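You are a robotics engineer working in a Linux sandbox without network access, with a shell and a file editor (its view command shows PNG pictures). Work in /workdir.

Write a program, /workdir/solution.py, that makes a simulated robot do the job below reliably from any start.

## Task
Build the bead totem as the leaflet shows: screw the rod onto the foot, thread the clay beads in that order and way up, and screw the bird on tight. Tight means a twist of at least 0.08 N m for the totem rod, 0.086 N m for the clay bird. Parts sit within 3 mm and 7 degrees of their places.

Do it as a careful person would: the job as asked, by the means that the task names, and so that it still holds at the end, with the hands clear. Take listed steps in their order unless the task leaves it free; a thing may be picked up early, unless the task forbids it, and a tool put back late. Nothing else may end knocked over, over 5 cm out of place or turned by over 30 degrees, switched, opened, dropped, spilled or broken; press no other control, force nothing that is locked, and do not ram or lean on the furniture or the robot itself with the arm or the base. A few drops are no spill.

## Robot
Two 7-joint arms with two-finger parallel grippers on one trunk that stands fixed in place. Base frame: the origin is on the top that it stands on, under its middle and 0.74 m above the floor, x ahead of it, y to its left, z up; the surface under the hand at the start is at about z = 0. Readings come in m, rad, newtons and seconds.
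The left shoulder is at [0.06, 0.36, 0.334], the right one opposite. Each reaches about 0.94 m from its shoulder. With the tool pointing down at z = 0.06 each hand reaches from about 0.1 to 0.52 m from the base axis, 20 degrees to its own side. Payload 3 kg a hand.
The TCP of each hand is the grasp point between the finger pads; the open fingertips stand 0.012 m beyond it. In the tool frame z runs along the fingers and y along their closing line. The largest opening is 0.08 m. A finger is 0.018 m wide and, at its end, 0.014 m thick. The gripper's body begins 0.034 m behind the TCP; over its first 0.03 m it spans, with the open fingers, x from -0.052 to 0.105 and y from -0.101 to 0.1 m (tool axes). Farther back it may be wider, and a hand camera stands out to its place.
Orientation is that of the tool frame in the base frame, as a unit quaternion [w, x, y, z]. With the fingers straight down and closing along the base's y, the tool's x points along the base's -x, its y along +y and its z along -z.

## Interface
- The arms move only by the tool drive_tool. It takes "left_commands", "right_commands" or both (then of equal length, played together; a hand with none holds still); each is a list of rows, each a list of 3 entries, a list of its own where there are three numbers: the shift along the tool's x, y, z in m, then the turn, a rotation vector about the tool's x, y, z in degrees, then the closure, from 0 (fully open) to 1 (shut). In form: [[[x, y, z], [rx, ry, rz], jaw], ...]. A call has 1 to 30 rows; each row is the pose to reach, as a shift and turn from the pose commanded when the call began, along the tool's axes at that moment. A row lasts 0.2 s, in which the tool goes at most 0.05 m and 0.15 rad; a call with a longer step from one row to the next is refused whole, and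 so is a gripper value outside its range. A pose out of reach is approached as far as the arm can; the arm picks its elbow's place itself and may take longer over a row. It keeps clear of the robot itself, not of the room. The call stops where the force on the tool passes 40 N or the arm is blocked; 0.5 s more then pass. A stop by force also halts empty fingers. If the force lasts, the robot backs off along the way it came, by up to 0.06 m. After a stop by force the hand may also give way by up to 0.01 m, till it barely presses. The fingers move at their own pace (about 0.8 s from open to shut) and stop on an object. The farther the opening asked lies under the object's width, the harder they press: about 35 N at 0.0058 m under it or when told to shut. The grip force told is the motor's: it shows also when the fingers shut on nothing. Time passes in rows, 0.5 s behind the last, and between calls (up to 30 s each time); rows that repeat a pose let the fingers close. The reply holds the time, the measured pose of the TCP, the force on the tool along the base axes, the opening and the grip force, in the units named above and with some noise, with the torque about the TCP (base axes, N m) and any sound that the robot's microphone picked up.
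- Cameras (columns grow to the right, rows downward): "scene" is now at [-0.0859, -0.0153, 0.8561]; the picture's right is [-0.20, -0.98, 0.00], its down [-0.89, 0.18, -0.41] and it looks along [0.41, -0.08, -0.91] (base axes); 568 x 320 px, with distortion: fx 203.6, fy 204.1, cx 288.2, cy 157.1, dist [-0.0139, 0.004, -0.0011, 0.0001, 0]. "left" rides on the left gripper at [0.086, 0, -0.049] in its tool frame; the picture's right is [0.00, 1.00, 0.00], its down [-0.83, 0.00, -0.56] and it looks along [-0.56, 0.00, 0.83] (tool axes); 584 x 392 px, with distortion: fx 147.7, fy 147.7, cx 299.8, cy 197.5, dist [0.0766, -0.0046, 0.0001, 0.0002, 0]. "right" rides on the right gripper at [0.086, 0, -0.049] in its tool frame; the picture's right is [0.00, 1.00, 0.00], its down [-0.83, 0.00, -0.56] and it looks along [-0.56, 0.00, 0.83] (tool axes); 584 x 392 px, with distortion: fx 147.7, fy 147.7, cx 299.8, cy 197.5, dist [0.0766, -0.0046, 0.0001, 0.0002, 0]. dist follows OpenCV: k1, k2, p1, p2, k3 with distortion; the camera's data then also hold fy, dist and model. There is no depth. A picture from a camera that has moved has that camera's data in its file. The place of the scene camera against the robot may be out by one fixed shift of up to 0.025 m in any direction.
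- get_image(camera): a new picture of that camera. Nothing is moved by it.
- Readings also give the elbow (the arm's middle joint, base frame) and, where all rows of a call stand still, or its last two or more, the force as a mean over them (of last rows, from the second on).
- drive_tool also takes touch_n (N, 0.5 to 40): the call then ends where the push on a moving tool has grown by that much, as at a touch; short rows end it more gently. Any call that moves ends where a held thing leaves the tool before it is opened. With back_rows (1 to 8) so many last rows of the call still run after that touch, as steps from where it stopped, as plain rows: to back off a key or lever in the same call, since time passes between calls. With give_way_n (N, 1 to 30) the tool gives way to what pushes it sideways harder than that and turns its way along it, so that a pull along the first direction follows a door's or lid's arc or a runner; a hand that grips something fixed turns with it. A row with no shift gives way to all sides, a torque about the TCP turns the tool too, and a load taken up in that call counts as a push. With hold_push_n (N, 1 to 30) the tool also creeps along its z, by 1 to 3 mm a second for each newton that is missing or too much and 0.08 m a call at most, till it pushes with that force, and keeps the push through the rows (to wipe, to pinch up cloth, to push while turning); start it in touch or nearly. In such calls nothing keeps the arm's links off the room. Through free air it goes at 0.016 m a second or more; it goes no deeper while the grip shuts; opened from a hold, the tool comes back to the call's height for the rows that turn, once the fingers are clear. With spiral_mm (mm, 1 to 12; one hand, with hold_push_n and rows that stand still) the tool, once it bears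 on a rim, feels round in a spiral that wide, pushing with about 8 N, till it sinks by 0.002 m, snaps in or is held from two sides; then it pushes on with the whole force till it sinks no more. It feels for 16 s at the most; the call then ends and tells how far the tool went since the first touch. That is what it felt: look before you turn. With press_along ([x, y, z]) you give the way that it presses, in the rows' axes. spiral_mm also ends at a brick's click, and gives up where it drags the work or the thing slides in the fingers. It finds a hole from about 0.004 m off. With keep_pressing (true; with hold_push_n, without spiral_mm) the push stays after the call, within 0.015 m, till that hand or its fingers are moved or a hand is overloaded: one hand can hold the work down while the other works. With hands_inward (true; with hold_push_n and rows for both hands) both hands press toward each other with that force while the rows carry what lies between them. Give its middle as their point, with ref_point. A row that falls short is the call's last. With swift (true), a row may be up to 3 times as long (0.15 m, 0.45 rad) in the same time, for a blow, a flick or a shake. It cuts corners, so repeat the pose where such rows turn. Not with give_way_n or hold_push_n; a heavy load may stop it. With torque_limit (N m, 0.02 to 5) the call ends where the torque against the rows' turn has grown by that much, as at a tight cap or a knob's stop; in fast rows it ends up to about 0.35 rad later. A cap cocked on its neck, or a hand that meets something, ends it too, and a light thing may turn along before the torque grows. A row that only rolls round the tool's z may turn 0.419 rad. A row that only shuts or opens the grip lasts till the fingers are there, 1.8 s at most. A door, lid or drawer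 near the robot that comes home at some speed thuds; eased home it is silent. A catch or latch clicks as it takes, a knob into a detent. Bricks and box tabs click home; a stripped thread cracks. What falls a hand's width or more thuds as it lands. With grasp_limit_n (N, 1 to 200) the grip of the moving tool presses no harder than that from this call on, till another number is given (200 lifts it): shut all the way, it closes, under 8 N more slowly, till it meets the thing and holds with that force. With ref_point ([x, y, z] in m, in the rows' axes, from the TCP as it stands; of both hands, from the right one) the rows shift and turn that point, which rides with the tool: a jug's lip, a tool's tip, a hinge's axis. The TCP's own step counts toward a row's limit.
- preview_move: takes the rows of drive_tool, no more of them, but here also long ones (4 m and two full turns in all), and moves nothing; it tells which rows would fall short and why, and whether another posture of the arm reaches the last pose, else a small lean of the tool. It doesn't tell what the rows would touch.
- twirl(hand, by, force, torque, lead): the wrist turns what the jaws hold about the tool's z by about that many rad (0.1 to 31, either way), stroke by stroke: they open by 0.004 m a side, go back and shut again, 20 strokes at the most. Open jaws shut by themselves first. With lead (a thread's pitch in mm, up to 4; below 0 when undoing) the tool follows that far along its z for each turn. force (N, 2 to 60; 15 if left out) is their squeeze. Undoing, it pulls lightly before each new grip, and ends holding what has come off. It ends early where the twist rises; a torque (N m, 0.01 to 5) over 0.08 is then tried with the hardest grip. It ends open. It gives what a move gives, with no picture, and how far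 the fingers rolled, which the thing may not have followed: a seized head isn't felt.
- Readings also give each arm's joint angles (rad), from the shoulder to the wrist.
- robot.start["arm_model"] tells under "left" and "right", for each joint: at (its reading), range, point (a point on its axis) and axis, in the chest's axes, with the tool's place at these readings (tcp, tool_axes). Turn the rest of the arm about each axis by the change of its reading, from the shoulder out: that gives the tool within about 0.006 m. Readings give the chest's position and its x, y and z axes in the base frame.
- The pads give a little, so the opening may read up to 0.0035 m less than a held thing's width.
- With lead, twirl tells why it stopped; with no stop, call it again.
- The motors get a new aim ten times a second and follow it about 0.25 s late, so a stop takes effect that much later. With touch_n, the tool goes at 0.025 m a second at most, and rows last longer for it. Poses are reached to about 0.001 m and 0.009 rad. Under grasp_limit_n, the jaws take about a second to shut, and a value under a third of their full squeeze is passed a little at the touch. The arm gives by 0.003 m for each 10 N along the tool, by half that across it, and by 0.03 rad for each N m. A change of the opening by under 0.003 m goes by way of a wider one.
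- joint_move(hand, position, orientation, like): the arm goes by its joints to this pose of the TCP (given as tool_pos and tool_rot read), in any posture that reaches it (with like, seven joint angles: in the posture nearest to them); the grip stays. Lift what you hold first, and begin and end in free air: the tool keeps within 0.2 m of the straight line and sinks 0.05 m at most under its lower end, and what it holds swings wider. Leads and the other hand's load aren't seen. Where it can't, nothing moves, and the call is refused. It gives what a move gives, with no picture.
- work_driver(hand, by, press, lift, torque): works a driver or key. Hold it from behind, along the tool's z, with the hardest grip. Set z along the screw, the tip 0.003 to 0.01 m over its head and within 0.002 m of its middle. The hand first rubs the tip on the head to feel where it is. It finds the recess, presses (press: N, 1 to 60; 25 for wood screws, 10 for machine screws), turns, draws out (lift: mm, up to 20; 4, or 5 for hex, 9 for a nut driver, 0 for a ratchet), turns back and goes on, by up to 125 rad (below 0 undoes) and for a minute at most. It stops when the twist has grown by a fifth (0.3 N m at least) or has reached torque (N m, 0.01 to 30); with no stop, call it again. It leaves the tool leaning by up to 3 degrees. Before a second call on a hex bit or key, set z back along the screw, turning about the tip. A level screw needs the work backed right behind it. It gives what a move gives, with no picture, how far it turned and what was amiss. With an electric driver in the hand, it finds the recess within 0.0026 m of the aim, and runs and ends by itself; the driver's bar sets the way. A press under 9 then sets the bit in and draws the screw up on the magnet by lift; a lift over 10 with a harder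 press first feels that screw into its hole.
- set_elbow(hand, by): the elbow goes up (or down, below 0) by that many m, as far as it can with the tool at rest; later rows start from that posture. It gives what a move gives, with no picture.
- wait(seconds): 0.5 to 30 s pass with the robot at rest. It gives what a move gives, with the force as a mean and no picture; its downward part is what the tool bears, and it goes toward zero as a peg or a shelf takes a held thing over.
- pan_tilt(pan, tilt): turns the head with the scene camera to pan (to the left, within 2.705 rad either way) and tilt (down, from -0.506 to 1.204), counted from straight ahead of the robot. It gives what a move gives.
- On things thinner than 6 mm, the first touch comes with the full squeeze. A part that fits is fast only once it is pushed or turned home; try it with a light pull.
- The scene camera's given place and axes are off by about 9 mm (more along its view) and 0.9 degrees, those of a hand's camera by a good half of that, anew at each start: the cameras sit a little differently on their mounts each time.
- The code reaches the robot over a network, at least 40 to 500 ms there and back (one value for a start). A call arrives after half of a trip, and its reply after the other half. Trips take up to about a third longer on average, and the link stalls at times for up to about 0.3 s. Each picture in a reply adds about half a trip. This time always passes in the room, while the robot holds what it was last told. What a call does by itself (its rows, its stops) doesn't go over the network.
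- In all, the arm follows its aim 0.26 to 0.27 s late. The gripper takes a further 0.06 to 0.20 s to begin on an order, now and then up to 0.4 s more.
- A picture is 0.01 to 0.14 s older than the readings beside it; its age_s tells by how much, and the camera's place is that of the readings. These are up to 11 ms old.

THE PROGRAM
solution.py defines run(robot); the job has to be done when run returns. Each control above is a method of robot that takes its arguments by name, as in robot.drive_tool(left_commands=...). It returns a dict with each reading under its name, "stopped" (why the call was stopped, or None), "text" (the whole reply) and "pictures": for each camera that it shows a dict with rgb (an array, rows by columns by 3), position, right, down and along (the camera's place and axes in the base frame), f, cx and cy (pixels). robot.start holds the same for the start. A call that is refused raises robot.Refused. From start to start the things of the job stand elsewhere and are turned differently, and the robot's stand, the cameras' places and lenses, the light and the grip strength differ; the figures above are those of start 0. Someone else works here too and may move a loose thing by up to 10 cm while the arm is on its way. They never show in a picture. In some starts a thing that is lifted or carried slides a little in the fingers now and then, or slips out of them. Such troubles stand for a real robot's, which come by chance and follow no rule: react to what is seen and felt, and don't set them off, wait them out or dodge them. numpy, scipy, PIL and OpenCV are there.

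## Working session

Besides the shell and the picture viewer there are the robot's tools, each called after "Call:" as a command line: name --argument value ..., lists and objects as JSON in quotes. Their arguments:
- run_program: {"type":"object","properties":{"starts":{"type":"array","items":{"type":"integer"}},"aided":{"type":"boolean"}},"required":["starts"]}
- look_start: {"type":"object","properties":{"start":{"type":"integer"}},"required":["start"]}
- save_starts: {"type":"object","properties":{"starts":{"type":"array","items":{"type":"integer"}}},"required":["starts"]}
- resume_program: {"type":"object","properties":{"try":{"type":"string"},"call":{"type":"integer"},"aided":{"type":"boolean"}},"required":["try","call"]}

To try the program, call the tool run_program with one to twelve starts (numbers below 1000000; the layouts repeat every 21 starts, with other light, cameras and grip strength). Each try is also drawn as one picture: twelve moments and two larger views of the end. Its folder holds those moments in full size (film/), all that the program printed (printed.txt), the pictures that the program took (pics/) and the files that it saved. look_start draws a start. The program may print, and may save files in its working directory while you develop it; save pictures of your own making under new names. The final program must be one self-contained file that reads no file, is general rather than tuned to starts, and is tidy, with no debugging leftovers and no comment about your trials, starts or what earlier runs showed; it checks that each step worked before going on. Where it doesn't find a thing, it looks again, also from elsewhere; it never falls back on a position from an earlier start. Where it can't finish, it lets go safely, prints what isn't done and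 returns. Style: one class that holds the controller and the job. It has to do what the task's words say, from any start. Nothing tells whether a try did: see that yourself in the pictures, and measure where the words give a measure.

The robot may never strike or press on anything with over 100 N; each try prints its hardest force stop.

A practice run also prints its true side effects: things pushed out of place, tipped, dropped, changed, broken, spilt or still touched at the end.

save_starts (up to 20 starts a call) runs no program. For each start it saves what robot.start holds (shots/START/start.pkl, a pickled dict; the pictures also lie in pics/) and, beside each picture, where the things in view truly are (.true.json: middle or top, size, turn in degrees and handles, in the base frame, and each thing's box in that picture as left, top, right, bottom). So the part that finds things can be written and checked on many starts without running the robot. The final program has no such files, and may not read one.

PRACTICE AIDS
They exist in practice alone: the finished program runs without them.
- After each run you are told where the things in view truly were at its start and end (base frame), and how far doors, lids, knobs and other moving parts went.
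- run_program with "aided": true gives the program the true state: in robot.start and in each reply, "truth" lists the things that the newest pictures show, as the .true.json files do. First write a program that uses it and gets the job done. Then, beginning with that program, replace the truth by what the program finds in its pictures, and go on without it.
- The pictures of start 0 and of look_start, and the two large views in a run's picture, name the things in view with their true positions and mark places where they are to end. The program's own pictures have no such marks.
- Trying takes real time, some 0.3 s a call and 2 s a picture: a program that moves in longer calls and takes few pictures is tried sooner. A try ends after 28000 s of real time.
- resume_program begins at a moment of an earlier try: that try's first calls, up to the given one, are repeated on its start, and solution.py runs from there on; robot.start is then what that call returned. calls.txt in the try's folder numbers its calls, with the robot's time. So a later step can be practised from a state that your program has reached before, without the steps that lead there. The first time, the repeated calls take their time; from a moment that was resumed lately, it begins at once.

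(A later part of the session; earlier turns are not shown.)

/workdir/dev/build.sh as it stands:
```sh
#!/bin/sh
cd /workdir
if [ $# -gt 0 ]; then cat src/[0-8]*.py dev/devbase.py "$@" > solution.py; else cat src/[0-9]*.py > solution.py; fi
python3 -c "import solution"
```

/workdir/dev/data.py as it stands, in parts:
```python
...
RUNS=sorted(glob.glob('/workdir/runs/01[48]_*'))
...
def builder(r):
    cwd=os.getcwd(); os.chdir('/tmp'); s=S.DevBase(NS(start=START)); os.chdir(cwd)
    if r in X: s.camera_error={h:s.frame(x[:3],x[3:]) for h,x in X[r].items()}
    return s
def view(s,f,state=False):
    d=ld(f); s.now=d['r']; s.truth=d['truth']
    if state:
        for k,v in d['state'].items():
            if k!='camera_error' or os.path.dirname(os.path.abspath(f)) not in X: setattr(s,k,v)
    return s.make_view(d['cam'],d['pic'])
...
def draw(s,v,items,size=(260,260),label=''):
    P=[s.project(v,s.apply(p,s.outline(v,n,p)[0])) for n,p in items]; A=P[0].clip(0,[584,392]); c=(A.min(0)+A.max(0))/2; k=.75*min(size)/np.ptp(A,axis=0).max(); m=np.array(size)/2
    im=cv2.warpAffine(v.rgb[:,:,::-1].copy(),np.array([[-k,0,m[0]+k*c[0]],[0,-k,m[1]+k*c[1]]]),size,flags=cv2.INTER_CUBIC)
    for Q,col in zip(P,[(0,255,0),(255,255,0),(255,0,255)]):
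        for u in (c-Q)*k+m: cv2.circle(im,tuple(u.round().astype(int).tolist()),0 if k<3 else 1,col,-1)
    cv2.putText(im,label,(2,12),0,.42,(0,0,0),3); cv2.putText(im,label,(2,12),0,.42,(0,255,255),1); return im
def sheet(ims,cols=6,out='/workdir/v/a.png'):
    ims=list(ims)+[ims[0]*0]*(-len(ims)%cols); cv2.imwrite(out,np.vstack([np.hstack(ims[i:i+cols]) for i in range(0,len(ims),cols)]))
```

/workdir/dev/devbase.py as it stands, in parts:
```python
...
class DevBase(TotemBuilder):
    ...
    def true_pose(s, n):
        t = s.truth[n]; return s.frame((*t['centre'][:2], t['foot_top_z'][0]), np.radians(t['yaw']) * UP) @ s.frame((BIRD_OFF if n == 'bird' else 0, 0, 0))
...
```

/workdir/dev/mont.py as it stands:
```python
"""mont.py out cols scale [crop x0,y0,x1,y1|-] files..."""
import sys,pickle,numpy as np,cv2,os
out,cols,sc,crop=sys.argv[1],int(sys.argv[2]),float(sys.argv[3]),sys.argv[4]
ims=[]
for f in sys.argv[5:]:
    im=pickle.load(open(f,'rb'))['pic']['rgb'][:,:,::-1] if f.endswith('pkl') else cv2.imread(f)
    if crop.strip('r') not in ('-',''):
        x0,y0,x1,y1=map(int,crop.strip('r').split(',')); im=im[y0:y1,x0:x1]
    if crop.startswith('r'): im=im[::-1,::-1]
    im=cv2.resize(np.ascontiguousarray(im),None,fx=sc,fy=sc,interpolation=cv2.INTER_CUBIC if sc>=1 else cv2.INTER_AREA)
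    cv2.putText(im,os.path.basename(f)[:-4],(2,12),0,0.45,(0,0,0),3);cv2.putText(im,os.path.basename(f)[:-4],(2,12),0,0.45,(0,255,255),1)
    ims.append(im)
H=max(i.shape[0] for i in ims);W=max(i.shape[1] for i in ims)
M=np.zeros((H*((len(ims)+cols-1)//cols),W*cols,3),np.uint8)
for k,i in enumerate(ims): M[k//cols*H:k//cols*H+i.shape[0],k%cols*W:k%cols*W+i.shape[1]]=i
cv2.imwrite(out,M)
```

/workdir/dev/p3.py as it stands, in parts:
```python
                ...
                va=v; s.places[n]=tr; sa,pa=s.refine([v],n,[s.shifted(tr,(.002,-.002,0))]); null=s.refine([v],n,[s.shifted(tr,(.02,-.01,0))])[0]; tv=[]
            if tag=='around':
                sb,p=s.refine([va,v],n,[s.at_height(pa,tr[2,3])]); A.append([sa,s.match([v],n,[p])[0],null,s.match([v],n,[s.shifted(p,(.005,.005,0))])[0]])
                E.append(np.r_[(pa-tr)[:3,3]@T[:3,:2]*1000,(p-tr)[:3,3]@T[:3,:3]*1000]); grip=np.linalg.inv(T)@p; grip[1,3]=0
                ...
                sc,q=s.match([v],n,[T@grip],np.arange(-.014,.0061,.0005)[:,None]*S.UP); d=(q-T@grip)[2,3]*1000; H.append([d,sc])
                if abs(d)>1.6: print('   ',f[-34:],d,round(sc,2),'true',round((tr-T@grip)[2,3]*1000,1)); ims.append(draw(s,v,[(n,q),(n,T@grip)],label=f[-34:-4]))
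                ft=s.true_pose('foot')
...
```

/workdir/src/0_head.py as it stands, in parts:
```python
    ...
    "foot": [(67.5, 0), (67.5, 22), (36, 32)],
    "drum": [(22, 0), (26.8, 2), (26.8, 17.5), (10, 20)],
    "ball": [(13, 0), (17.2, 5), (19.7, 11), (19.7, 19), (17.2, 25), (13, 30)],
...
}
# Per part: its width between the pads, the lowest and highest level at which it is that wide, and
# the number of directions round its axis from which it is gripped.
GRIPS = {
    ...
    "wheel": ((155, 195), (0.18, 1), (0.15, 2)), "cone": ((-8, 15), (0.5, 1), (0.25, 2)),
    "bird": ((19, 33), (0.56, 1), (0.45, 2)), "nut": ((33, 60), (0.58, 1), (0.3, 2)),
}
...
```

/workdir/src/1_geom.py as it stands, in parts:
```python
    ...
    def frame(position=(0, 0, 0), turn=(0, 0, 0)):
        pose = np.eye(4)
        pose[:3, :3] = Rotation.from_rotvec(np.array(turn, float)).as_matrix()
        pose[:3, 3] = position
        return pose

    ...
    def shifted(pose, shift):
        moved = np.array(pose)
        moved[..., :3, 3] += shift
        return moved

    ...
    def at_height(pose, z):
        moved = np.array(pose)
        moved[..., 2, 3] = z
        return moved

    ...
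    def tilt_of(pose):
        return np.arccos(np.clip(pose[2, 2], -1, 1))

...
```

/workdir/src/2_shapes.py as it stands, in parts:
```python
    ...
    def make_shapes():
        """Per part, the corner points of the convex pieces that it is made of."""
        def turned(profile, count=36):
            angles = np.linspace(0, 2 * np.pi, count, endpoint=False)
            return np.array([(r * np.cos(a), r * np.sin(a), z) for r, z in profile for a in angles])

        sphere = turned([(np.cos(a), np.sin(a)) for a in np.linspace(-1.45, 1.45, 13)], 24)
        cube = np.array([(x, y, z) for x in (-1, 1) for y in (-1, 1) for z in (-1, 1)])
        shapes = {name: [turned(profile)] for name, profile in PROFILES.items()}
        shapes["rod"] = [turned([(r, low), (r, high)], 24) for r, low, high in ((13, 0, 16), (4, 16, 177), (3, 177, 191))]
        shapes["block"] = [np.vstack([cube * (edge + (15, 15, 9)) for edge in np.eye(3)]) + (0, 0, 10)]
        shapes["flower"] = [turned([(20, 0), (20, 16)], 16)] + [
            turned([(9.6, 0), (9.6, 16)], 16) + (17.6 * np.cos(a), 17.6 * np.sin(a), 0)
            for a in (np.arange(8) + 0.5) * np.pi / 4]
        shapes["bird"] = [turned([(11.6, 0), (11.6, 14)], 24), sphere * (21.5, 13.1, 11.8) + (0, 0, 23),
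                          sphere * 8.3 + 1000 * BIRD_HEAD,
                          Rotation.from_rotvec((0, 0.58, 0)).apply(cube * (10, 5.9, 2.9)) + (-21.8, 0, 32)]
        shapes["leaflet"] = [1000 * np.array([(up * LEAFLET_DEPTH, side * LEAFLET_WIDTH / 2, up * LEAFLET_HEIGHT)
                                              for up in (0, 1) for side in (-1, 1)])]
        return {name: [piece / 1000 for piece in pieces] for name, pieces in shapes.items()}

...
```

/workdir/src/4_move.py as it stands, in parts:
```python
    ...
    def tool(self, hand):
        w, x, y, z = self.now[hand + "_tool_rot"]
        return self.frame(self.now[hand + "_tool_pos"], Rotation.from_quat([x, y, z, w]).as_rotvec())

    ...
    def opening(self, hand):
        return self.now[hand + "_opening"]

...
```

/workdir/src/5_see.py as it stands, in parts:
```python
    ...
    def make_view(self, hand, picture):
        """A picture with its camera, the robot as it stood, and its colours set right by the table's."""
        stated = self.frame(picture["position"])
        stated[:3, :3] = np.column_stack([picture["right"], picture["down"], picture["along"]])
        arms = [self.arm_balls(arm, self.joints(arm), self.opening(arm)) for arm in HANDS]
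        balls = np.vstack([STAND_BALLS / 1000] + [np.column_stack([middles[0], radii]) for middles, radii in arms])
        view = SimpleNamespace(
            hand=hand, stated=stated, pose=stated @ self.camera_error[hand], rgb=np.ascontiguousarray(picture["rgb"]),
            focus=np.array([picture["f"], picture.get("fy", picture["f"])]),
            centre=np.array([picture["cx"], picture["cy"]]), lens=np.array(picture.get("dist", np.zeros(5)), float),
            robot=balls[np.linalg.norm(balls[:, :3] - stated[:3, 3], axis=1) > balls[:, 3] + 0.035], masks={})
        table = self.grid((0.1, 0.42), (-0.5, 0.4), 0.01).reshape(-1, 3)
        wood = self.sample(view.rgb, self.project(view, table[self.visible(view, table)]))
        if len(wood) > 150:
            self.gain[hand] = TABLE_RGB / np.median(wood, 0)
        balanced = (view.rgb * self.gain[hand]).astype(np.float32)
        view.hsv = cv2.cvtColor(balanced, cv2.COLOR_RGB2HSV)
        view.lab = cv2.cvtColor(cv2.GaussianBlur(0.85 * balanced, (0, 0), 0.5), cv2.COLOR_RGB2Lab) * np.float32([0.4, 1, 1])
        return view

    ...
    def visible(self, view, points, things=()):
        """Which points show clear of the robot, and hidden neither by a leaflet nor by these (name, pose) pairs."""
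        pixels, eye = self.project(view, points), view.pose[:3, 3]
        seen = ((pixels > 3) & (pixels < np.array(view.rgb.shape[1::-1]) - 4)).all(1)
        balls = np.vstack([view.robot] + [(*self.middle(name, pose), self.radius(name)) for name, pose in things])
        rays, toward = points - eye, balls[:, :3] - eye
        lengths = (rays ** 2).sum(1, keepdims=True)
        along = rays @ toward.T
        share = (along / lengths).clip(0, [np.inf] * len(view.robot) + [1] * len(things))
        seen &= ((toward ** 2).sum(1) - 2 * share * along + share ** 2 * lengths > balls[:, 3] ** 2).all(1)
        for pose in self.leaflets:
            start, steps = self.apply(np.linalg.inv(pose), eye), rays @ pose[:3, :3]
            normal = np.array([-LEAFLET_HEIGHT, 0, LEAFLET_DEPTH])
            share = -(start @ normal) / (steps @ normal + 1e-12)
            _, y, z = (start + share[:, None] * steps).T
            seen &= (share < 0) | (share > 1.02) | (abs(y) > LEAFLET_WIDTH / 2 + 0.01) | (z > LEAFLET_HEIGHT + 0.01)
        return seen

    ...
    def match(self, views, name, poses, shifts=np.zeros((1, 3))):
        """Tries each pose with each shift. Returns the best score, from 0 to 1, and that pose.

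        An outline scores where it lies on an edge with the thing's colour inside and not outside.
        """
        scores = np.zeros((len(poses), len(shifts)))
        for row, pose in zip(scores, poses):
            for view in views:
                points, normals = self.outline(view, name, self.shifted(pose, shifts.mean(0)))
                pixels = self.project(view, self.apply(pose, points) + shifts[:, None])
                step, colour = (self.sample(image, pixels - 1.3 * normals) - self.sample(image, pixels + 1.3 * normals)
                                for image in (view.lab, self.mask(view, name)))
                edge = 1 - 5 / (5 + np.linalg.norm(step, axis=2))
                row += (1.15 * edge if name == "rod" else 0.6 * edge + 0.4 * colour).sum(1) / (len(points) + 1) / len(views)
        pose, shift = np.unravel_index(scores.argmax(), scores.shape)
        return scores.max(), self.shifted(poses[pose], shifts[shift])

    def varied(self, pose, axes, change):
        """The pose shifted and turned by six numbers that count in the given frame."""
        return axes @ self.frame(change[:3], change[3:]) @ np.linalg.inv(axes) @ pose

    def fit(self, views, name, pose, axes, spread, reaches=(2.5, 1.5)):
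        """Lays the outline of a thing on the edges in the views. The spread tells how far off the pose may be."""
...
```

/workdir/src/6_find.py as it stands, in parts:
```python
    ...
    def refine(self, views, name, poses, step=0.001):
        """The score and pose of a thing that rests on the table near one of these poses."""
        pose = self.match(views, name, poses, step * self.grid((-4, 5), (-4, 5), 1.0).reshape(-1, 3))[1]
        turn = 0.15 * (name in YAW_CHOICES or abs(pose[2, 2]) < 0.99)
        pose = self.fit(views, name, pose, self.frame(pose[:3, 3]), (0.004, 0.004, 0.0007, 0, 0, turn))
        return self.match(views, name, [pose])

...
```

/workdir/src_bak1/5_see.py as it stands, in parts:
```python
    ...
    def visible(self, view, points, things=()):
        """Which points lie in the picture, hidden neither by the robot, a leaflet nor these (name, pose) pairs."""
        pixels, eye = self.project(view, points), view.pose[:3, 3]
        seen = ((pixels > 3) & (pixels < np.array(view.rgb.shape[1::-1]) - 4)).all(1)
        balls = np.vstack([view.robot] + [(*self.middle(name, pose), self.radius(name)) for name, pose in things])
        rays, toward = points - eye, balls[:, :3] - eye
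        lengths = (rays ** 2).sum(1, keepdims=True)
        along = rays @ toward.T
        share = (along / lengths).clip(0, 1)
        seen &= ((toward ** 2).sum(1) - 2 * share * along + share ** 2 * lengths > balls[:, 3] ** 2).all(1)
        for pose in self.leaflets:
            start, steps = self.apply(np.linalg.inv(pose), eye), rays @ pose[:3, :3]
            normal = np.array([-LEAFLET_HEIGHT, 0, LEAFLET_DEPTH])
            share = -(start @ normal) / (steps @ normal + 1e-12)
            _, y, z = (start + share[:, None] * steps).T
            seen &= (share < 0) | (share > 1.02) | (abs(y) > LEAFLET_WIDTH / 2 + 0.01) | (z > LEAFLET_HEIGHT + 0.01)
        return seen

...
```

```bash
cd /workdir; export OMP_NUM_THREADS=1; python3 - <<'EOF'
s=open('src/0_head.py').read()
a=s.index('    "drum": [(22'); b=s.index('}\n# Per part')
s=s[:a]+'''    "drum": [(22, 0), (26.2, 1.6), (26.2, 18.2), (10, 20)],
    "ball": [(12.2, 0), (17, 5.5), (19.2, 11.3), (19.2, 18.7), (17, 24.5), (12.7, 30)],
    "bowl": [(10.8, 0), (21.2, 7.4), (22.8, 13.3), (23.8, 19.4), (9, 21)],
    "barrel": [(10.8, 0), (13.7, 4), (13.8, 13.2), (10.7, 18)],
    "wheel": [(9, 0), (21.5, 2.5), (21.9, 12), (9, 16)],
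    "cone": [(20.3, 0), (20.6, 6.8), (9.7, 24)],
    "nut": [(11, 0), (11.5, 16)],
    "bore": [(5.2, 0)],
'''+s[b:]
open('src/0_head.py','w').write(s)
s=open('src/2_shapes.py').read()
s=s.replace('''[turned([(r, low), (r, high)], 24) for r, low, high in ((13, 0, 16), (4, 16, 177), (3, 177, 191))]''','''shapes["nut"] + [turned([(4, 16), (4, 177)], 24), turned([(3, 177), (3, 191)], 24)]''')
open('src/2_shapes.py','w').write(s)
s=open('dev/p3.py').read()
s=s.replace("    A=[]","    m='nut' if n=='rod' else n;A=[]").replace("],n,[","],m,[").replace("[(n,q),(n,T@grip)]","[(m,q),(m,T@grip)]").replace("f[-34:],d,","f[-34:],round(d,1),").replace("abs(d)>1.6","abs(d)>2.1")
s=s.replace("if tag=='around':\n","if tag=='around' and abs(tr-pa).max()>.02 and np.linalg.norm((tr-pa)[:3,3])>.02: continue\n            if tag=='around':\n")
open('dev/p3.py','w').write(s)
EOF
dev/build.sh dev/e6.py; cd dev; (python3 p3.py rod drum ball flower > /tmp/a.txt 2>&1 &  python3 p3.py bowl barrel block wheel cone bird > /tmp/b.txt 2>&1; wait); cat /tmp/a.txt /tmp/b.txt
```

```text
    /014_start0/p055_left_rod_held.pkl 5.5 0.56 true 0.1
    /014_start0/p074_left_rod_held.pkl 6.0 0.68 true -0.2
    /014_start0/p076_left_rod_held.pkl 5.5 0.71 true -0.5
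    /014_start0/p081_left_rod_held.pkl 5.0 0.7 true -0.2
    014_start10/p053_left_rod_held.pkl -4.0 0.73 true 0.5
    /014_start3/p055_left_rod_held.pkl 4.0 0.72 true 0.1
    /014_start6/p054_left_rod_held.pkl 4.5 0.73 true 0.4
    /014_start6/p057_left_rod_held.pkl 6.0 0.74 true 0.0
    /014_start6/p059_left_rod_held.pkl 6.0 0.73 true -0.1
    /014_start7/p056_left_rod_held.pkl 2.5 0.78 true -0.1
    18_start21/p056_right_rod_held.pkl -5.0 0.67 true -0.2
    18_start22/p051_right_rod_held.pkl -2.5 0.72 true 0.2
    18_start22/p056_right_rod_held.pkl -2.5 0.66 true -0.0
    18_start23/p051_right_rod_held.pkl -3.5 0.72 true 0.6
    18_start23/p053_right_rod_held.pkl 3.0 0.71 true 0.2
    18_start25/p054_right_rod_held.pkl 3.0 0.74 true 0.2
    018_start26/p053_left_rod_held.pkl -4.0 0.73 true -0.2
    018_start26/p058_left_rod_held.pkl 4.0 0.71 true -0.2
    018_start27/p053_left_rod_held.pkl -6.0 0.67 true -0.0
    018_start27/p057_left_rod_held.pkl -4.5 0.78 true -0.0
    018_start27/p060_left_rod_held.pkl -6.5 0.79 true 0.1
    018_start28/p052_left_rod_held.pkl -9.5 0.56 true 0.2
    018_start28/p054_left_rod_held.pkl -4.5 0.76 true -0.1
    018_start28/p059_left_rod_held.pkl -3.5 0.77 true 0.1
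    018_start30/p052_left_rod_held.pkl 6.0 0.59 true 0.7
    018_start30/p054_left_rod_held.pkl 5.0 0.76 true -0.0
    018_start30/p056_left_rod_held.pkl 4.0 0.72 true -0.2
    018_start33/p054_left_rod_held.pkl -2.5 0.65 true 0.2
    018_start33/p057_left_rod_held.pkl -7.0 0.76 true 0.3
    018_start33/p060_left_rod_held.pkl -5.5 0.75 true 0.1
    018_start36/p052_left_rod_held.pkl -3.5 0.56 true -0.0
    018_start36/p054_left_rod_held.pkl -5.0 0.79 true -0.1
    018_start36/p056_left_rod_held.pkl -6.5 0.76 true 0.1
    18_start39/p052_right_rod_held.pkl -3.5 0.66 true 0.0
    18_start39/p054_right_rod_held.pkl 3.0 0.68 true 0.2
rod    near/around min [0.3673 0.3661] null max [0.3403 0.4542] err [-1.2 -0.2 -1.2 -0.1  0.1] [1.1 0.6 1.2 0.6 0.1] | held [-0.2321  0.7133] 3.9 0.56 | foot [-0.1604  0.0629  0.6996] [0.726  0.5486] 0.61 | seat [0. 0.] 0.0 0
drum   near/around min [0.6463 0.4443] null max [0.2644 0.3335] err [-0.1 -0.  -0.   0.   0.1] [0.7 0.8 0.7 0.7 0.4] | held [0.1727 0.5393] 0.8 0.15 | foot [-0.3123 -0.2729  0.5916] [0.8051 0.6253] 0.35 | seat [-1.4375  0.6956] 1.1 0.65
    18_start25/p138_left_ball_held.pkl 6.0 0.16 true -49.2
    18_start27/p164_left_ball_held.pkl 2.5 0.43 true -0.8
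    18_start33/p157_left_ball_held.pkl 3.0 0.44 true 0.5
    18_start33/p160_left_ball_held.pkl 3.0 0.42 true 0.1
ball   near/around min [0.6481 0.2524] null max [0.2915 0.3125] err [-0.5  0.2 -1.2  0.1  0.8] [0.9 0.6 2.  0.7 1. ] | held [0.4524 0.4758] 1.3 0.16 | foot [-0.1433  0.019   0.7124] [0.7102 0.7026] 0.68 | seat [-0.5833  0.729 ] 1.3 0.6
    _start22/p182_left_flower_held.pkl -5.0 0.61 true -4.6
    _start22/p185_left_flower_held.pkl -5.0 0.68 true -4.5
    _start23/p170_left_flower_held.pkl -5.5 0.58 true -4.4
    _start23/p175_left_flower_held.pkl -6.0 0.56 true -4.8
    start36/p177_right_flower_held.pkl -7.0 0.53 true -5.7
    start36/p181_right_flower_held.pkl -6.0 0.56 true -5.9
flower near/around min [0.6493 0.4008] null max [0.2061 0.262 ] err [-0.4  0.2 -0.5  0.3  0.9] [0.6 0.6 0.6 0.6 0.7] | held [-1.1061  0.622 ] 2.3 0.46 | foot [ 0.0431 -0.0653  0.6091] [0.474  0.6524] 0.35 | seat [-1.8     0.7155] 0.9 0.62
bowl   near/around min [0.5134 0.3077] null max [0.2288 0.2899] err [ 0.2 -0.   0.2  0.  -0. ] [0.5 0.7 0.5 0.7 0.6] | held [-0.05    0.5655] 0.9 0.45 | foot [-0.5712 -0.2026  0.7071] [0.6668 0.7416] 0.66 | seat [-0.4444  0.7129] 1.2 0.61
barrel near/around min [0.5858 0.4246] null max [0.2366 0.2669] err [0.3 0.3 0.3 0.3 0.1] [0.8 0.6 0.6 0.5 0.6] | held [0.0185 0.4901] 0.4 0.35 | foot [-0.4253 -0.1717  0.7143] [0.6183 0.4958] 0.69 | seat [-1.2222  0.659 ] 1.0 0.6
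block  near/around min [0.5739 0.4172] null max [0.2773 0.3256] err [-0.1  0.4 -0.2  0.4  0.6] [1.  0.9 0.9 1.1 0.7] | held [-0.0179  0.5495] 0.6 0.2 | foot [-0.404   0.0559  0.6868] [0.6673 0.8289] 0.59 | seat [0.     0.5556] 2.1 0.42
wheel  near/around min [0.6675 0.3996] null max [0.2025 0.4009] err [-0.1  0.4 -0.2  0.4  0.2] [0.6 0.7 0.5 0.6 0.7] | held [-0.2143  0.5533] 0.7 0.43 | foot [-0.4946  0.0183  0.6901] [0.9062 0.5421] 0.58 | seat [-1.7143  0.7175] 1.4 0.62
cone   near/around min [0.6796 0.4967] null max [0.249 0.361] err [-0.1  0.1 -0.5  0.2  0.3] [0.6 0.4 0.5 0.5 0.4] | held [0.119 0.655] 0.6 0.53 | foot [-0.4029 -0.2314  0.7082] [0.5976 0.4322] 0.63 | seat [-0.2857  0.7379] 0.7 0.67
    4_start10/p336_right_bird_held.pkl 6.0 0.25 true 0.2
    4_start10/p339_right_bird_held.pkl 3.5 0.23 true 0.4
    18_start30/p358_left_bird_held.pkl -10.0 0.25 true -10.8
    18_start30/p361_left_bird_held.pkl 5.5 0.26 true -10.4
bird   near/around min [0.75   0.5091] null max [0.256  0.3048] err [-0.9  0.1 -1.1  0.3  0.5] [0.7 0.5 0.6 0.5 0.4] | held [-0.02    0.5417] 2.7 0.23 | foot [-0.1588 -0.197   0.6865] [0.8182 0.8057] 0.65 | seat [0. 0.] 0.0 0
```

```bash
cd /workdir/dev; export OMP_NUM_THREADS=1; cat > /tmp/q.py <<'EOF'
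import sys; sys.path.insert(0,'/workdir/dev')
from data import *
for r in RUNS:
    s=builder(r); o=[]
    for f in sorted(glob.glob(f'{r}/p*_rod_*.pkl')):
        tag=f.split('_')[-1][:-4]
        if tag not in('around','gripped','held'): continue
        v=view(s,f,True); T=s.tool(v.hand); tr=s.true_pose('rod'); sc,p=s.refine([v],'nut',[tr]); I=np.linalg.inv(T)
        o.append('%s %.1f,%.1f (%.0f,%.0f)'%(tag[0],*(I@p)[:2,3]*1000,*(I@tr)[:2,3]*1000))
    print(r[-3:],v.hand[0],' | '.join(o[:5]),s.opening(v.hand),s.now[v.hand+'_mean force'][2])
EOF
python3 /tmp/q.py; cd ..; F=""; for r in 21 26 27 28 33 39; do F="$F $(ls runs/018_start$r/p*_rod_held.pkl | tail -1)"; done; python3 dev/mont.py v/a.png 6 2.5 r250,225,350,345 $F
```

```text
rt0 l a 40.0,1.7 (42,2) | g 39.8,1.3 (42,2) | h 40.0,-0.5 (41,-0) | h 38.5,-1.2 (41,-0) | a -0.6,-0.7 (-1,-1) 0.0082 -1.11
t10 l a 1.2,-0.9 (0,-0) | g 0.7,-0.9 (0,-0) | h 0.7,-0.6 (0,0) | h 0.3,1.0 (0,0) | h -0.5,0.8 (-0,0) 0.0077 -1.4
t12 l a -0.9,-1.3 (0,-1) | g -1.0,-0.8 (0,-1) | h -0.8,-0.1 (0,-1) | h -2.4,0.0 (-0,0) | h -2.4,-0.1 (-0,-1) 0.0075 -1.86
rt3 l a -1.6,-0.3 (-1,-0) | g -0.5,0.2 (0,0) | h -0.7,0.1 (0,1) | h -1.6,0.0 (1,0) | h -1.6,-0.4 (0,0) 0.0079 -1.15
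rt6 l a 1.8,0.7 (0,-0) | g 1.6,0.6 (0,-0) | h 1.3,0.9 (0,0) | h -1.0,0.9 (0,-0) | h -1.2,0.8 (0,-1) 0.0078 -1.68
rt7 l a -0.6,-0.6 (-1,-0) | g 0.1,-0.2 (-1,-0) | h 0.2,0.0 (0,0) | h -1.0,0.7 (-0,0) | h -1.4,0.7 (-1,1) 0.008 -1.61
t21 r a -1.6,-0.9 (-1,0) | g -1.8,-1.0 (-1,-0) | h 0.4,-0.5 (-1,0) | h 1.3,-0.0 (-1,-0) | h -0.6,0.1 (0,1) 0.0077 -1.43
t22 r a -1.4,1.4 (0,1) | g -1.1,0.9 (0,0) | h -0.1,0.6 (0,1) | h -0.3,-0.3 (0,0) | h -0.6,0.0 (0,0) 0.0078 -1.53
t23 r a 0.4,0.3 (-0,0) | g 0.8,0.4 (-0,0) | h 1.8,0.2 (-0,-0) | h -0.9,1.3 (-0,-0) | h -0.6,1.1 (0,-1) 0.0079 -1.53
t25 r a -0.8,-1.4 (-1,-0) | g -5.0,-1.5 (-1,-0) | h 0.2,-0.9 (-1,-1) | h -1.2,0.3 (-2,-0) | h -1.1,0.1 (-1,-0) 0.0077 -1.32
t26 l a 0.1,0.9 (1,-0) | g -0.0,1.1 (1,-0) | h 1.0,1.1 (1,-0) | h -0.3,0.4 (1,-1) | h -0.9,0.7 (0,0) 0.0079 -1.32
t27 l a -2.5,-0.8 (-0,-0) | g -3.2,-0.6 (-0,-0) | h -0.5,-0.6 (0,0) | h -0.8,0.5 (0,-0) | h -0.5,0.7 (0,-0) 0.0077 -1.57
t28 l a 1.3,1.1 (0,0) | g 1.3,0.9 (0,0) | h 1.0,1.0 (0,-1) | h -0.1,0.6 (1,0) | h -0.5,0.3 (1,1) 0.0076 -1.53
t30 l a 0.3,-0.5 (-1,-0) | g -4.2,-0.5 (-1,-0) | h 0.4,-0.6 (-0,-0) | h -0.3,0.8 (-0,0) | h -0.8,0.7 (-1,-1) 0.0078 -1.63
t33 l a -2.8,-1.7 (-1,-1) | g -3.3,-1.3 (-1,-0) | h -2.0,-1.0 (-1,1) | h -0.6,0.4 (-1,-1) | h -0.2,0.9 (-0,-0) 0.0079 -1.44
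t36 l a -3.5,-0.1 (0,0) | g -0.0,0.0 (0,0) | h -0.4,0.2 (-0,0) | h 0.2,0.0 (1,0) | h 0.7,-0.4 (1,-0) 0.0077 -1.59
t39 r a -1.3,2.0 (-0,1) | g -0.1,1.7 (-0,0) | h 0.4,1.4 (-1,-0) | h -1.5,0.8 (0,0) | h -2.1,0.4 (0,-0) 0.0079 -1.22
t41 l a -0.5,-0.6 (-1,-0) | g -0.9,-0.2 (-1,-0) | h -1.2,-0.1 (-1,-0) | h -1.4,0.2 (-1,-0) | h -1.1,0.4 (-1,1) 0.0077 -1.72
```

View /workdir/v/a.png

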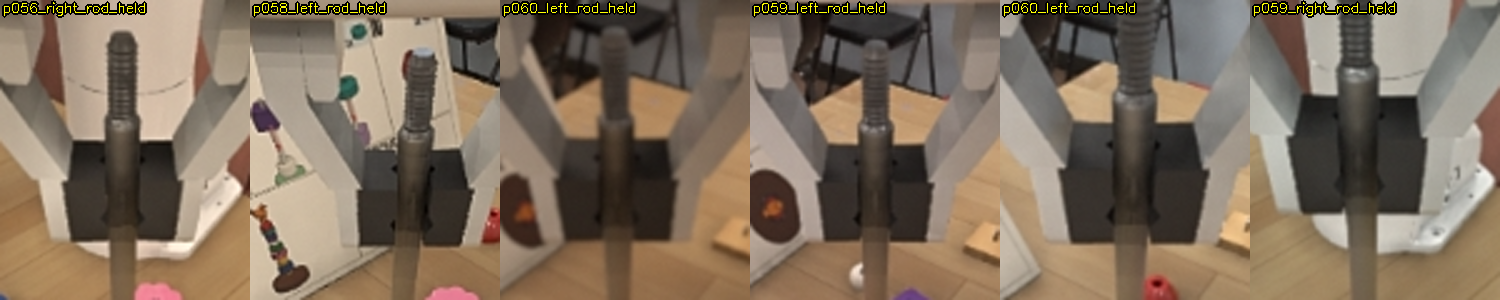

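```bash
cd /workdir; export OMP_NUM_THREADS=1; python3 - <<'EOF'
s=open('src/0_head.py').read()
s=s.replace('''    "nut": [(11, 0), (11.5, 16)],\n''','')
s=s.replace(''', "nut": ((33, 60), (0.58, 1), (0.3, 2)),''',''', "rod ends": ((33, 60), (0.58, 1), (0.3, 2)),''')
open('src/0_head.py','w').write(s)
s=open('src/2_shapes.py').read()
s=s.replace('''        shapes["rod"] = shapes["nut"] + [turned([(4, 16), (4, 177)], 24), turned([(3, 177), (3, 191)], 24)]''','''        tip = turned([(2.9, 177), (2.9, 189.7), (2, 191)], 24)
        shapes["rod"] = [turned([(12, 0), (12, 16)], 24), turned([(4, 16), (4, 177)], 24), tip]
        shapes["rod ends"] = [turned([(11.7, 16)]), tip]''')
open('src/2_shapes.py','w').write(s)
s=open('src/5_see.py').read()
s=s.replace('share = (along / lengths).clip(0, [np.inf] * len(view.robot) + [1] * len(things))','share = (along / lengths).clip(0, 1)')
s=s.replace('"""Which points show clear of the robot, and hidden neither by a leaflet nor by these (name, pose) pairs."""','"""Which points lie in the picture, hidden neither by the robot, a leaflet nor these (name, pose) pairs."""')
s=s.replace('[middles[0], radii]','[middles[0], radii - 0.002]').replace('if name == "rod" else 0.6','if "rod" in name else 0.6')
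open('src/5_see.py','w').write(s)
EOF
dev/build.sh dev/e6.py; cat > dev/p3.py <<'EOF'
from data import *
ims=[]
for n in sys.argv[1:]:
    m='rod ends' if n=='rod' else n;A=[];E=[];H=[];N=[]
    for r in RUNS:
        s=builder(r)
        for f in sorted(glob.glob(f'{r}/p*_{n}_*.pkl')):
            tag=f.split('_')[-1][:-4]
            if tag not in('above','around','held'): continue
            v=view(s,f,True); h=v.hand; T=s.tool(h); tr=s.true_pose(n)
            if tag=='above':
                va=v; s.places[n]=tr; sa,pa=s.refine([v],m,[s.shifted(tr,(.002,-.002,0))]); null=s.refine([v],m,[s.shifted(tr,(.02,-.01,0))])[0]; p=None
            if tag=='around' and np.linalg.norm((tr-pa)[:3,3])<.02:
                p=s.at_height(pa,tr[2,3]); p=s.fit([va,v],m,p,p,(.002,.002,.0007,0,0,0)); A.append([sa,null])
                E.append(np.r_[(pa-tr)[:3,3]@T[:3,:2]*1000,(p-tr)[:3,3]@T[:3,:3]*1000]); grip=np.linalg.inv(T)@p; grip[1,3]=0
            if tag=='held' and s.opening(h)>.004 and p is not None:
                st=-.0005*np.arange(-3,29)[:,None]*S.UP; pads=T@s.frame(S.PAD)
                kept,_=s.match([v],m,[T@grip],st[:7]); best,q=s.match([v],m,[s.varied(T@grip,pads,[0,0,0,0,a,0]) for a in np.radians(np.arange(-15,16,1))],st)
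                d=(q-T@grip)[2,3]*1000; td=(tr-T@grip)[2,3]*1000
                if abs(td)<2.5: H.append([kept,best-kept])
                if n=='rod': q=s.fit([v],m,T@grip,pads,(0,0,0,.004,.01,0)); N.append((q-tr)[:3,3]@T[:3,:2]*1000)
                if best-kept>.08 or abs(td)>2.5: print('   ',f[-34:],round(d,1),round(np.degrees(s.tilt_of(q))),np.round([kept,best],2),'true',round(td,1),s.truth[n]['tilt']); ims.append(draw(s,v,[(m,q),(m,T@grip)],label=f[-34:-4]))
    A,H=map(np.array,(A,H))
    print(f'{n:6} near min',A.min(0)[0].round(2),'null max',A.max(0)[1].round(2),'err',np.mean(E,0).round(1),np.std(E,0).round(1),np.abs(E).max(0).round(1),'| held kept',np.percentile(H[:,0],[0,50]).round(2),'gain',np.percentile(H[:,1],[50,90,100]).round(2),*([np.mean(N,0),np.std(N,0)] if N else []),flush=True)
if ims: sheet(ims[:24],out='/workdir/v/%s.png'%sys.argv[1])
EOF
cd dev; (python3 p3.py rod drum ball flower > /tmp/a.txt 2>&1 &  python3 p3.py bowl barrel block wheel cone bird > /tmp/b.txt 2>&1; wait); cat /tmp/a.txt /tmp/b.txt
```

```text
    /014_start3/p053_left_rod_held.pkl -10.5 0 [0.56 0.65] true 0.4 0
rod    near min 0.7 null max 0.6 err [ 0.4  0.1  0.4  0.1 -0. ] [0.5 0.6 0.6 0.7 0.4] [1.9 1.3 2.2 1.5 0.8] | held kept [0.44 0.69] gain [0.01 0.05 0.09] [0.5936 0.1317] [0.8212 0.6013]
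    18_start22/p103_left_drum_held.pkl 0.1 6 [0.52 0.61] true -2.0 0
    8_start36/p099_right_drum_held.pkl 1.0 5 [0.18 0.19] true -49.9 0
drum   near min 0.65 null max 0.26 err [-0.1 -0.  -0.   0.   0.2] [0.7 0.8 0.7 0.7 0.4] [1.3 1.4 1.4 1.5 0.9] | held kept [0.46 0.53] gain [0.02 0.04 0.08]
    8_start22/p128_right_ball_held.pkl 2.3 14 [0.23 0.24] true -48.4 0
    18_start25/p138_left_ball_held.pkl -3.7 15 [0.13 0.15] true -49.2 180
    18_start33/p154_left_ball_held.pkl -0.3 15 [0.6 0.7] true 0.4 0
    8_start39/p132_right_ball_held.pkl 0.8 15 [0.44 0.52] true 0.8 1
ball   near min 0.57 null max 0.29 err [-0.3  0.2 -0.4  0.3  0.5] [0.8 0.6 0.8 0.7 0.6] [1.6 1.3 1.7 1.3 1. ] | held kept [0.41 0.5 ] gain [0.   0.04 0.1 ]
    _start22/p182_left_flower_held.pkl -5.0 2 [0.28 0.65] true -4.6 0
    _start22/p185_left_flower_held.pkl -5.0 1 [0.3  0.69] true -4.5 1
    _start23/p170_left_flower_held.pkl -5.0 3 [0.27 0.6 ] true -4.4 0
    _start23/p175_left_flower_held.pkl -5.5 3 [0.3 0.6] true -4.8 0
    start36/p177_right_flower_held.pkl -6.0 3 [0.28 0.56] true -5.7 1
    start36/p181_right_flower_held.pkl -6.0 2 [0.28 0.57] true -5.9 1
flower near min 0.66 null max 0.21 err [-0.3  0.2 -0.5  0.3  1. ] [0.6 0.6 0.6 0.6 0.7] [1.2 1.2 1.3 1.4 1.9] | held kept [0.45 0.63] gain [0.03 0.06 0.07]
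bowl   near min 0.51 null max 0.23 err [ 0.2 -0.   0.3  0.  -0.1] [0.5 0.7 0.7 0.7 0.7] [1.1 1.2 1.4 1.1 1.3] | held kept [0.4  0.56] gain [0.01 0.03 0.05]
barrel near min 0.57 null max 0.23 err [0.3 0.3 0.3 0.3 0.1] [0.8 0.6 0.6 0.5 0.6] [1.5 1.3 1.2 1.3 0.9] | held kept [0.36 0.48] gain [0.01 0.05 0.06]
    8_start26/p275_left_block_held.pkl -0.8 6 [0.43 0.55] true 0.6 0
    8_start26/p278_left_block_held.pkl -0.3 5 [0.49 0.64] true 0.9 0
    8_start26/p283_left_block_held.pkl -0.8 5 [0.47 0.61] true 0.1 0
    8_start27/p303_left_block_held.pkl 0.0 4 [0.55 0.64] true -0.2 0
    _start28/p266_right_block_held.pkl -0.0 2 [0.53 0.55] true 2.5 0
    8_start36/p269_left_block_held.pkl -0.7 15 [0.19 0.18] true -51.1 0
block  near min 0.57 null max 0.28 err [-0.2  0.2 -0.2  0.2  0.6] [0.9 0.8 0.9 0.8 0.7] [1.5 1.4 1.7 1.4 1.8] | held kept [0.41 0.56] gain [0.03 0.11 0.15]
    _start28/p292_right_wheel_held.pkl -0.1 3 [0.54 0.64] true 0.9 1
    8_start30/p305_left_wheel_held.pkl 0.5 4 [0.51 0.6 ] true -0.1 0
wheel  near min 0.67 null max 0.2 err [-0.1  0.4 -0.3  0.4  0.2] [0.6 0.7 0.6 0.6 0.6] [1.1 1.5 1.4 1.5 1.2] | held kept [0.47 0.55] gain [0.03 0.08 0.1 ]
cone   near min 0.7 null max 0.25 err [-0.1  0.1 -0.4  0.2  0.3] [0.7 0.4 0.5 0.4 0.4] [1.4 0.6 1.  0.7 1.1] | held kept [0.55 0.63] gain [0.01 0.05 0.06]
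    18_start30/p358_left_bird_held.pkl -1.3 12 [0.2  0.28] true -10.6 15
    18_start30/p361_left_bird_held.pkl -4.2 8 [0.19 0.25] true -10.2 15
bird   near min 0.76 null max 0.26 err [-0.9  0.1 -1.2  0.3  0.5] [0.8 0.5 0.6 0.5 0.4] [2.  1.2 2.  1.2 1.3] | held kept [0.21 0.56] gain [0.01 0.04 0.06]
```

```bash
cd /workdir; export OMP_NUM_THREADS=1; sed -i 's/if "rod" in name else 0.6/if name == "rod" else 0.6/' src/5_see.py; dev/build.sh dev/e6.py; cd dev; sed -i 's/H.append(\[kept,best-kept\])/H.append([kept,kept\/best,s.match([v],m,[s.shifted(T@grip,.006*S.UP)],st[:7])[0]\/best])/; s/np.percentile(H\[:,1\],\[50,90,100\]).round(2)/np.percentile(H[:,1],[0,10,50]).round(2),"sim",np.percentile(H[:,2],[50,90,100]).round(2)/; s/best-kept>.08 or abs(td)>2.5/kept<.72*best and abs(td)<2.5/' p3.py;  (python3 p3.py rod drum ball > /tmp/a.txt 2>&1 &  python3 p3.py bowl barrel block wheel cone bird > /tmp/b.txt 2>&1; wait); cat /tmp/a.txt /tmp/b.txt
```

```text
rod    near min 0.41 null max 0.3 err [ 0.4  0.1  0.4  0.1 -0. ] [0.5 0.6 0.6 0.6 0.4] [1.9 1.3 2.2 1.5 0.8] | held kept [0.28 0.43] gain [0.79 0.87 0.95] sim [0.78 0.86 0.93] [0.5779 0.1287] [0.8348 0.6178]
drum   near min 0.65 null max 0.26 err [-0.1 -0.  -0.   0.   0.2] [0.7 0.8 0.7 0.7 0.4] [1.3 1.4 1.4 1.5 0.9] | held kept [0.46 0.53] gain [0.86 0.93 0.97] sim [0.5  0.6  0.76]
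ball   near min 0.57 null max 0.29 err [-0.3  0.2 -0.4  0.3  0.5] [0.8 0.6 0.8 0.7 0.6] [1.6 1.3 1.7 1.3 1. ] | held kept [0.41 0.5 ] gain [0.84 0.91 0.99] sim [0.56 0.7  0.79]
bowl   near min 0.51 null max 0.23 err [ 0.2 -0.   0.3  0.  -0.1] [0.5 0.7 0.7 0.7 0.7] [1.1 1.2 1.4 1.1 1.3] | held kept [0.4  0.56] gain [0.9  0.95 0.98] sim [0.52 0.58 0.62]
barrel near min 0.57 null max 0.23 err [0.3 0.3 0.3 0.3 0.1] [0.8 0.6 0.6 0.5 0.6] [1.5 1.3 1.2 1.3 0.9] | held kept [0.36 0.48] gain [0.86 0.9  0.99] sim [0.54 0.68 0.78]
block  near min 0.57 null max 0.28 err [-0.2  0.2 -0.2  0.2  0.6] [0.9 0.8 0.9 0.8 0.7] [1.5 1.4 1.7 1.4 1.8] | held kept [0.41 0.56] gain [0.76 0.81 0.95] sim [0.41 0.48 0.52]
wheel  near min 0.67 null max 0.2 err [-0.1  0.4 -0.3  0.4  0.2] [0.6 0.7 0.6 0.6 0.6] [1.1 1.5 1.4 1.5 1.2] | held kept [0.47 0.55] gain [0.84 0.86 0.94] sim [0.48 0.58 0.62]
cone   near min 0.7 null max 0.25 err [-0.1  0.1 -0.4  0.2  0.3] [0.7 0.4 0.5 0.4 0.4] [1.4 0.6 1.  0.7 1.1] | held kept [0.55 0.63] gain [0.91 0.93 0.98] sim [0.39 0.48 0.54]
bird   near min 0.76 null max 0.26 err [-0.9  0.1 -1.2  0.3  0.5] [0.8 0.5 0.6 0.5 0.4] [2.  1.2 2.  1.2 1.3] | held kept [0.21 0.56] gain [0.79 0.93 0.98] sim [0.57 0.63 0.81]
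```

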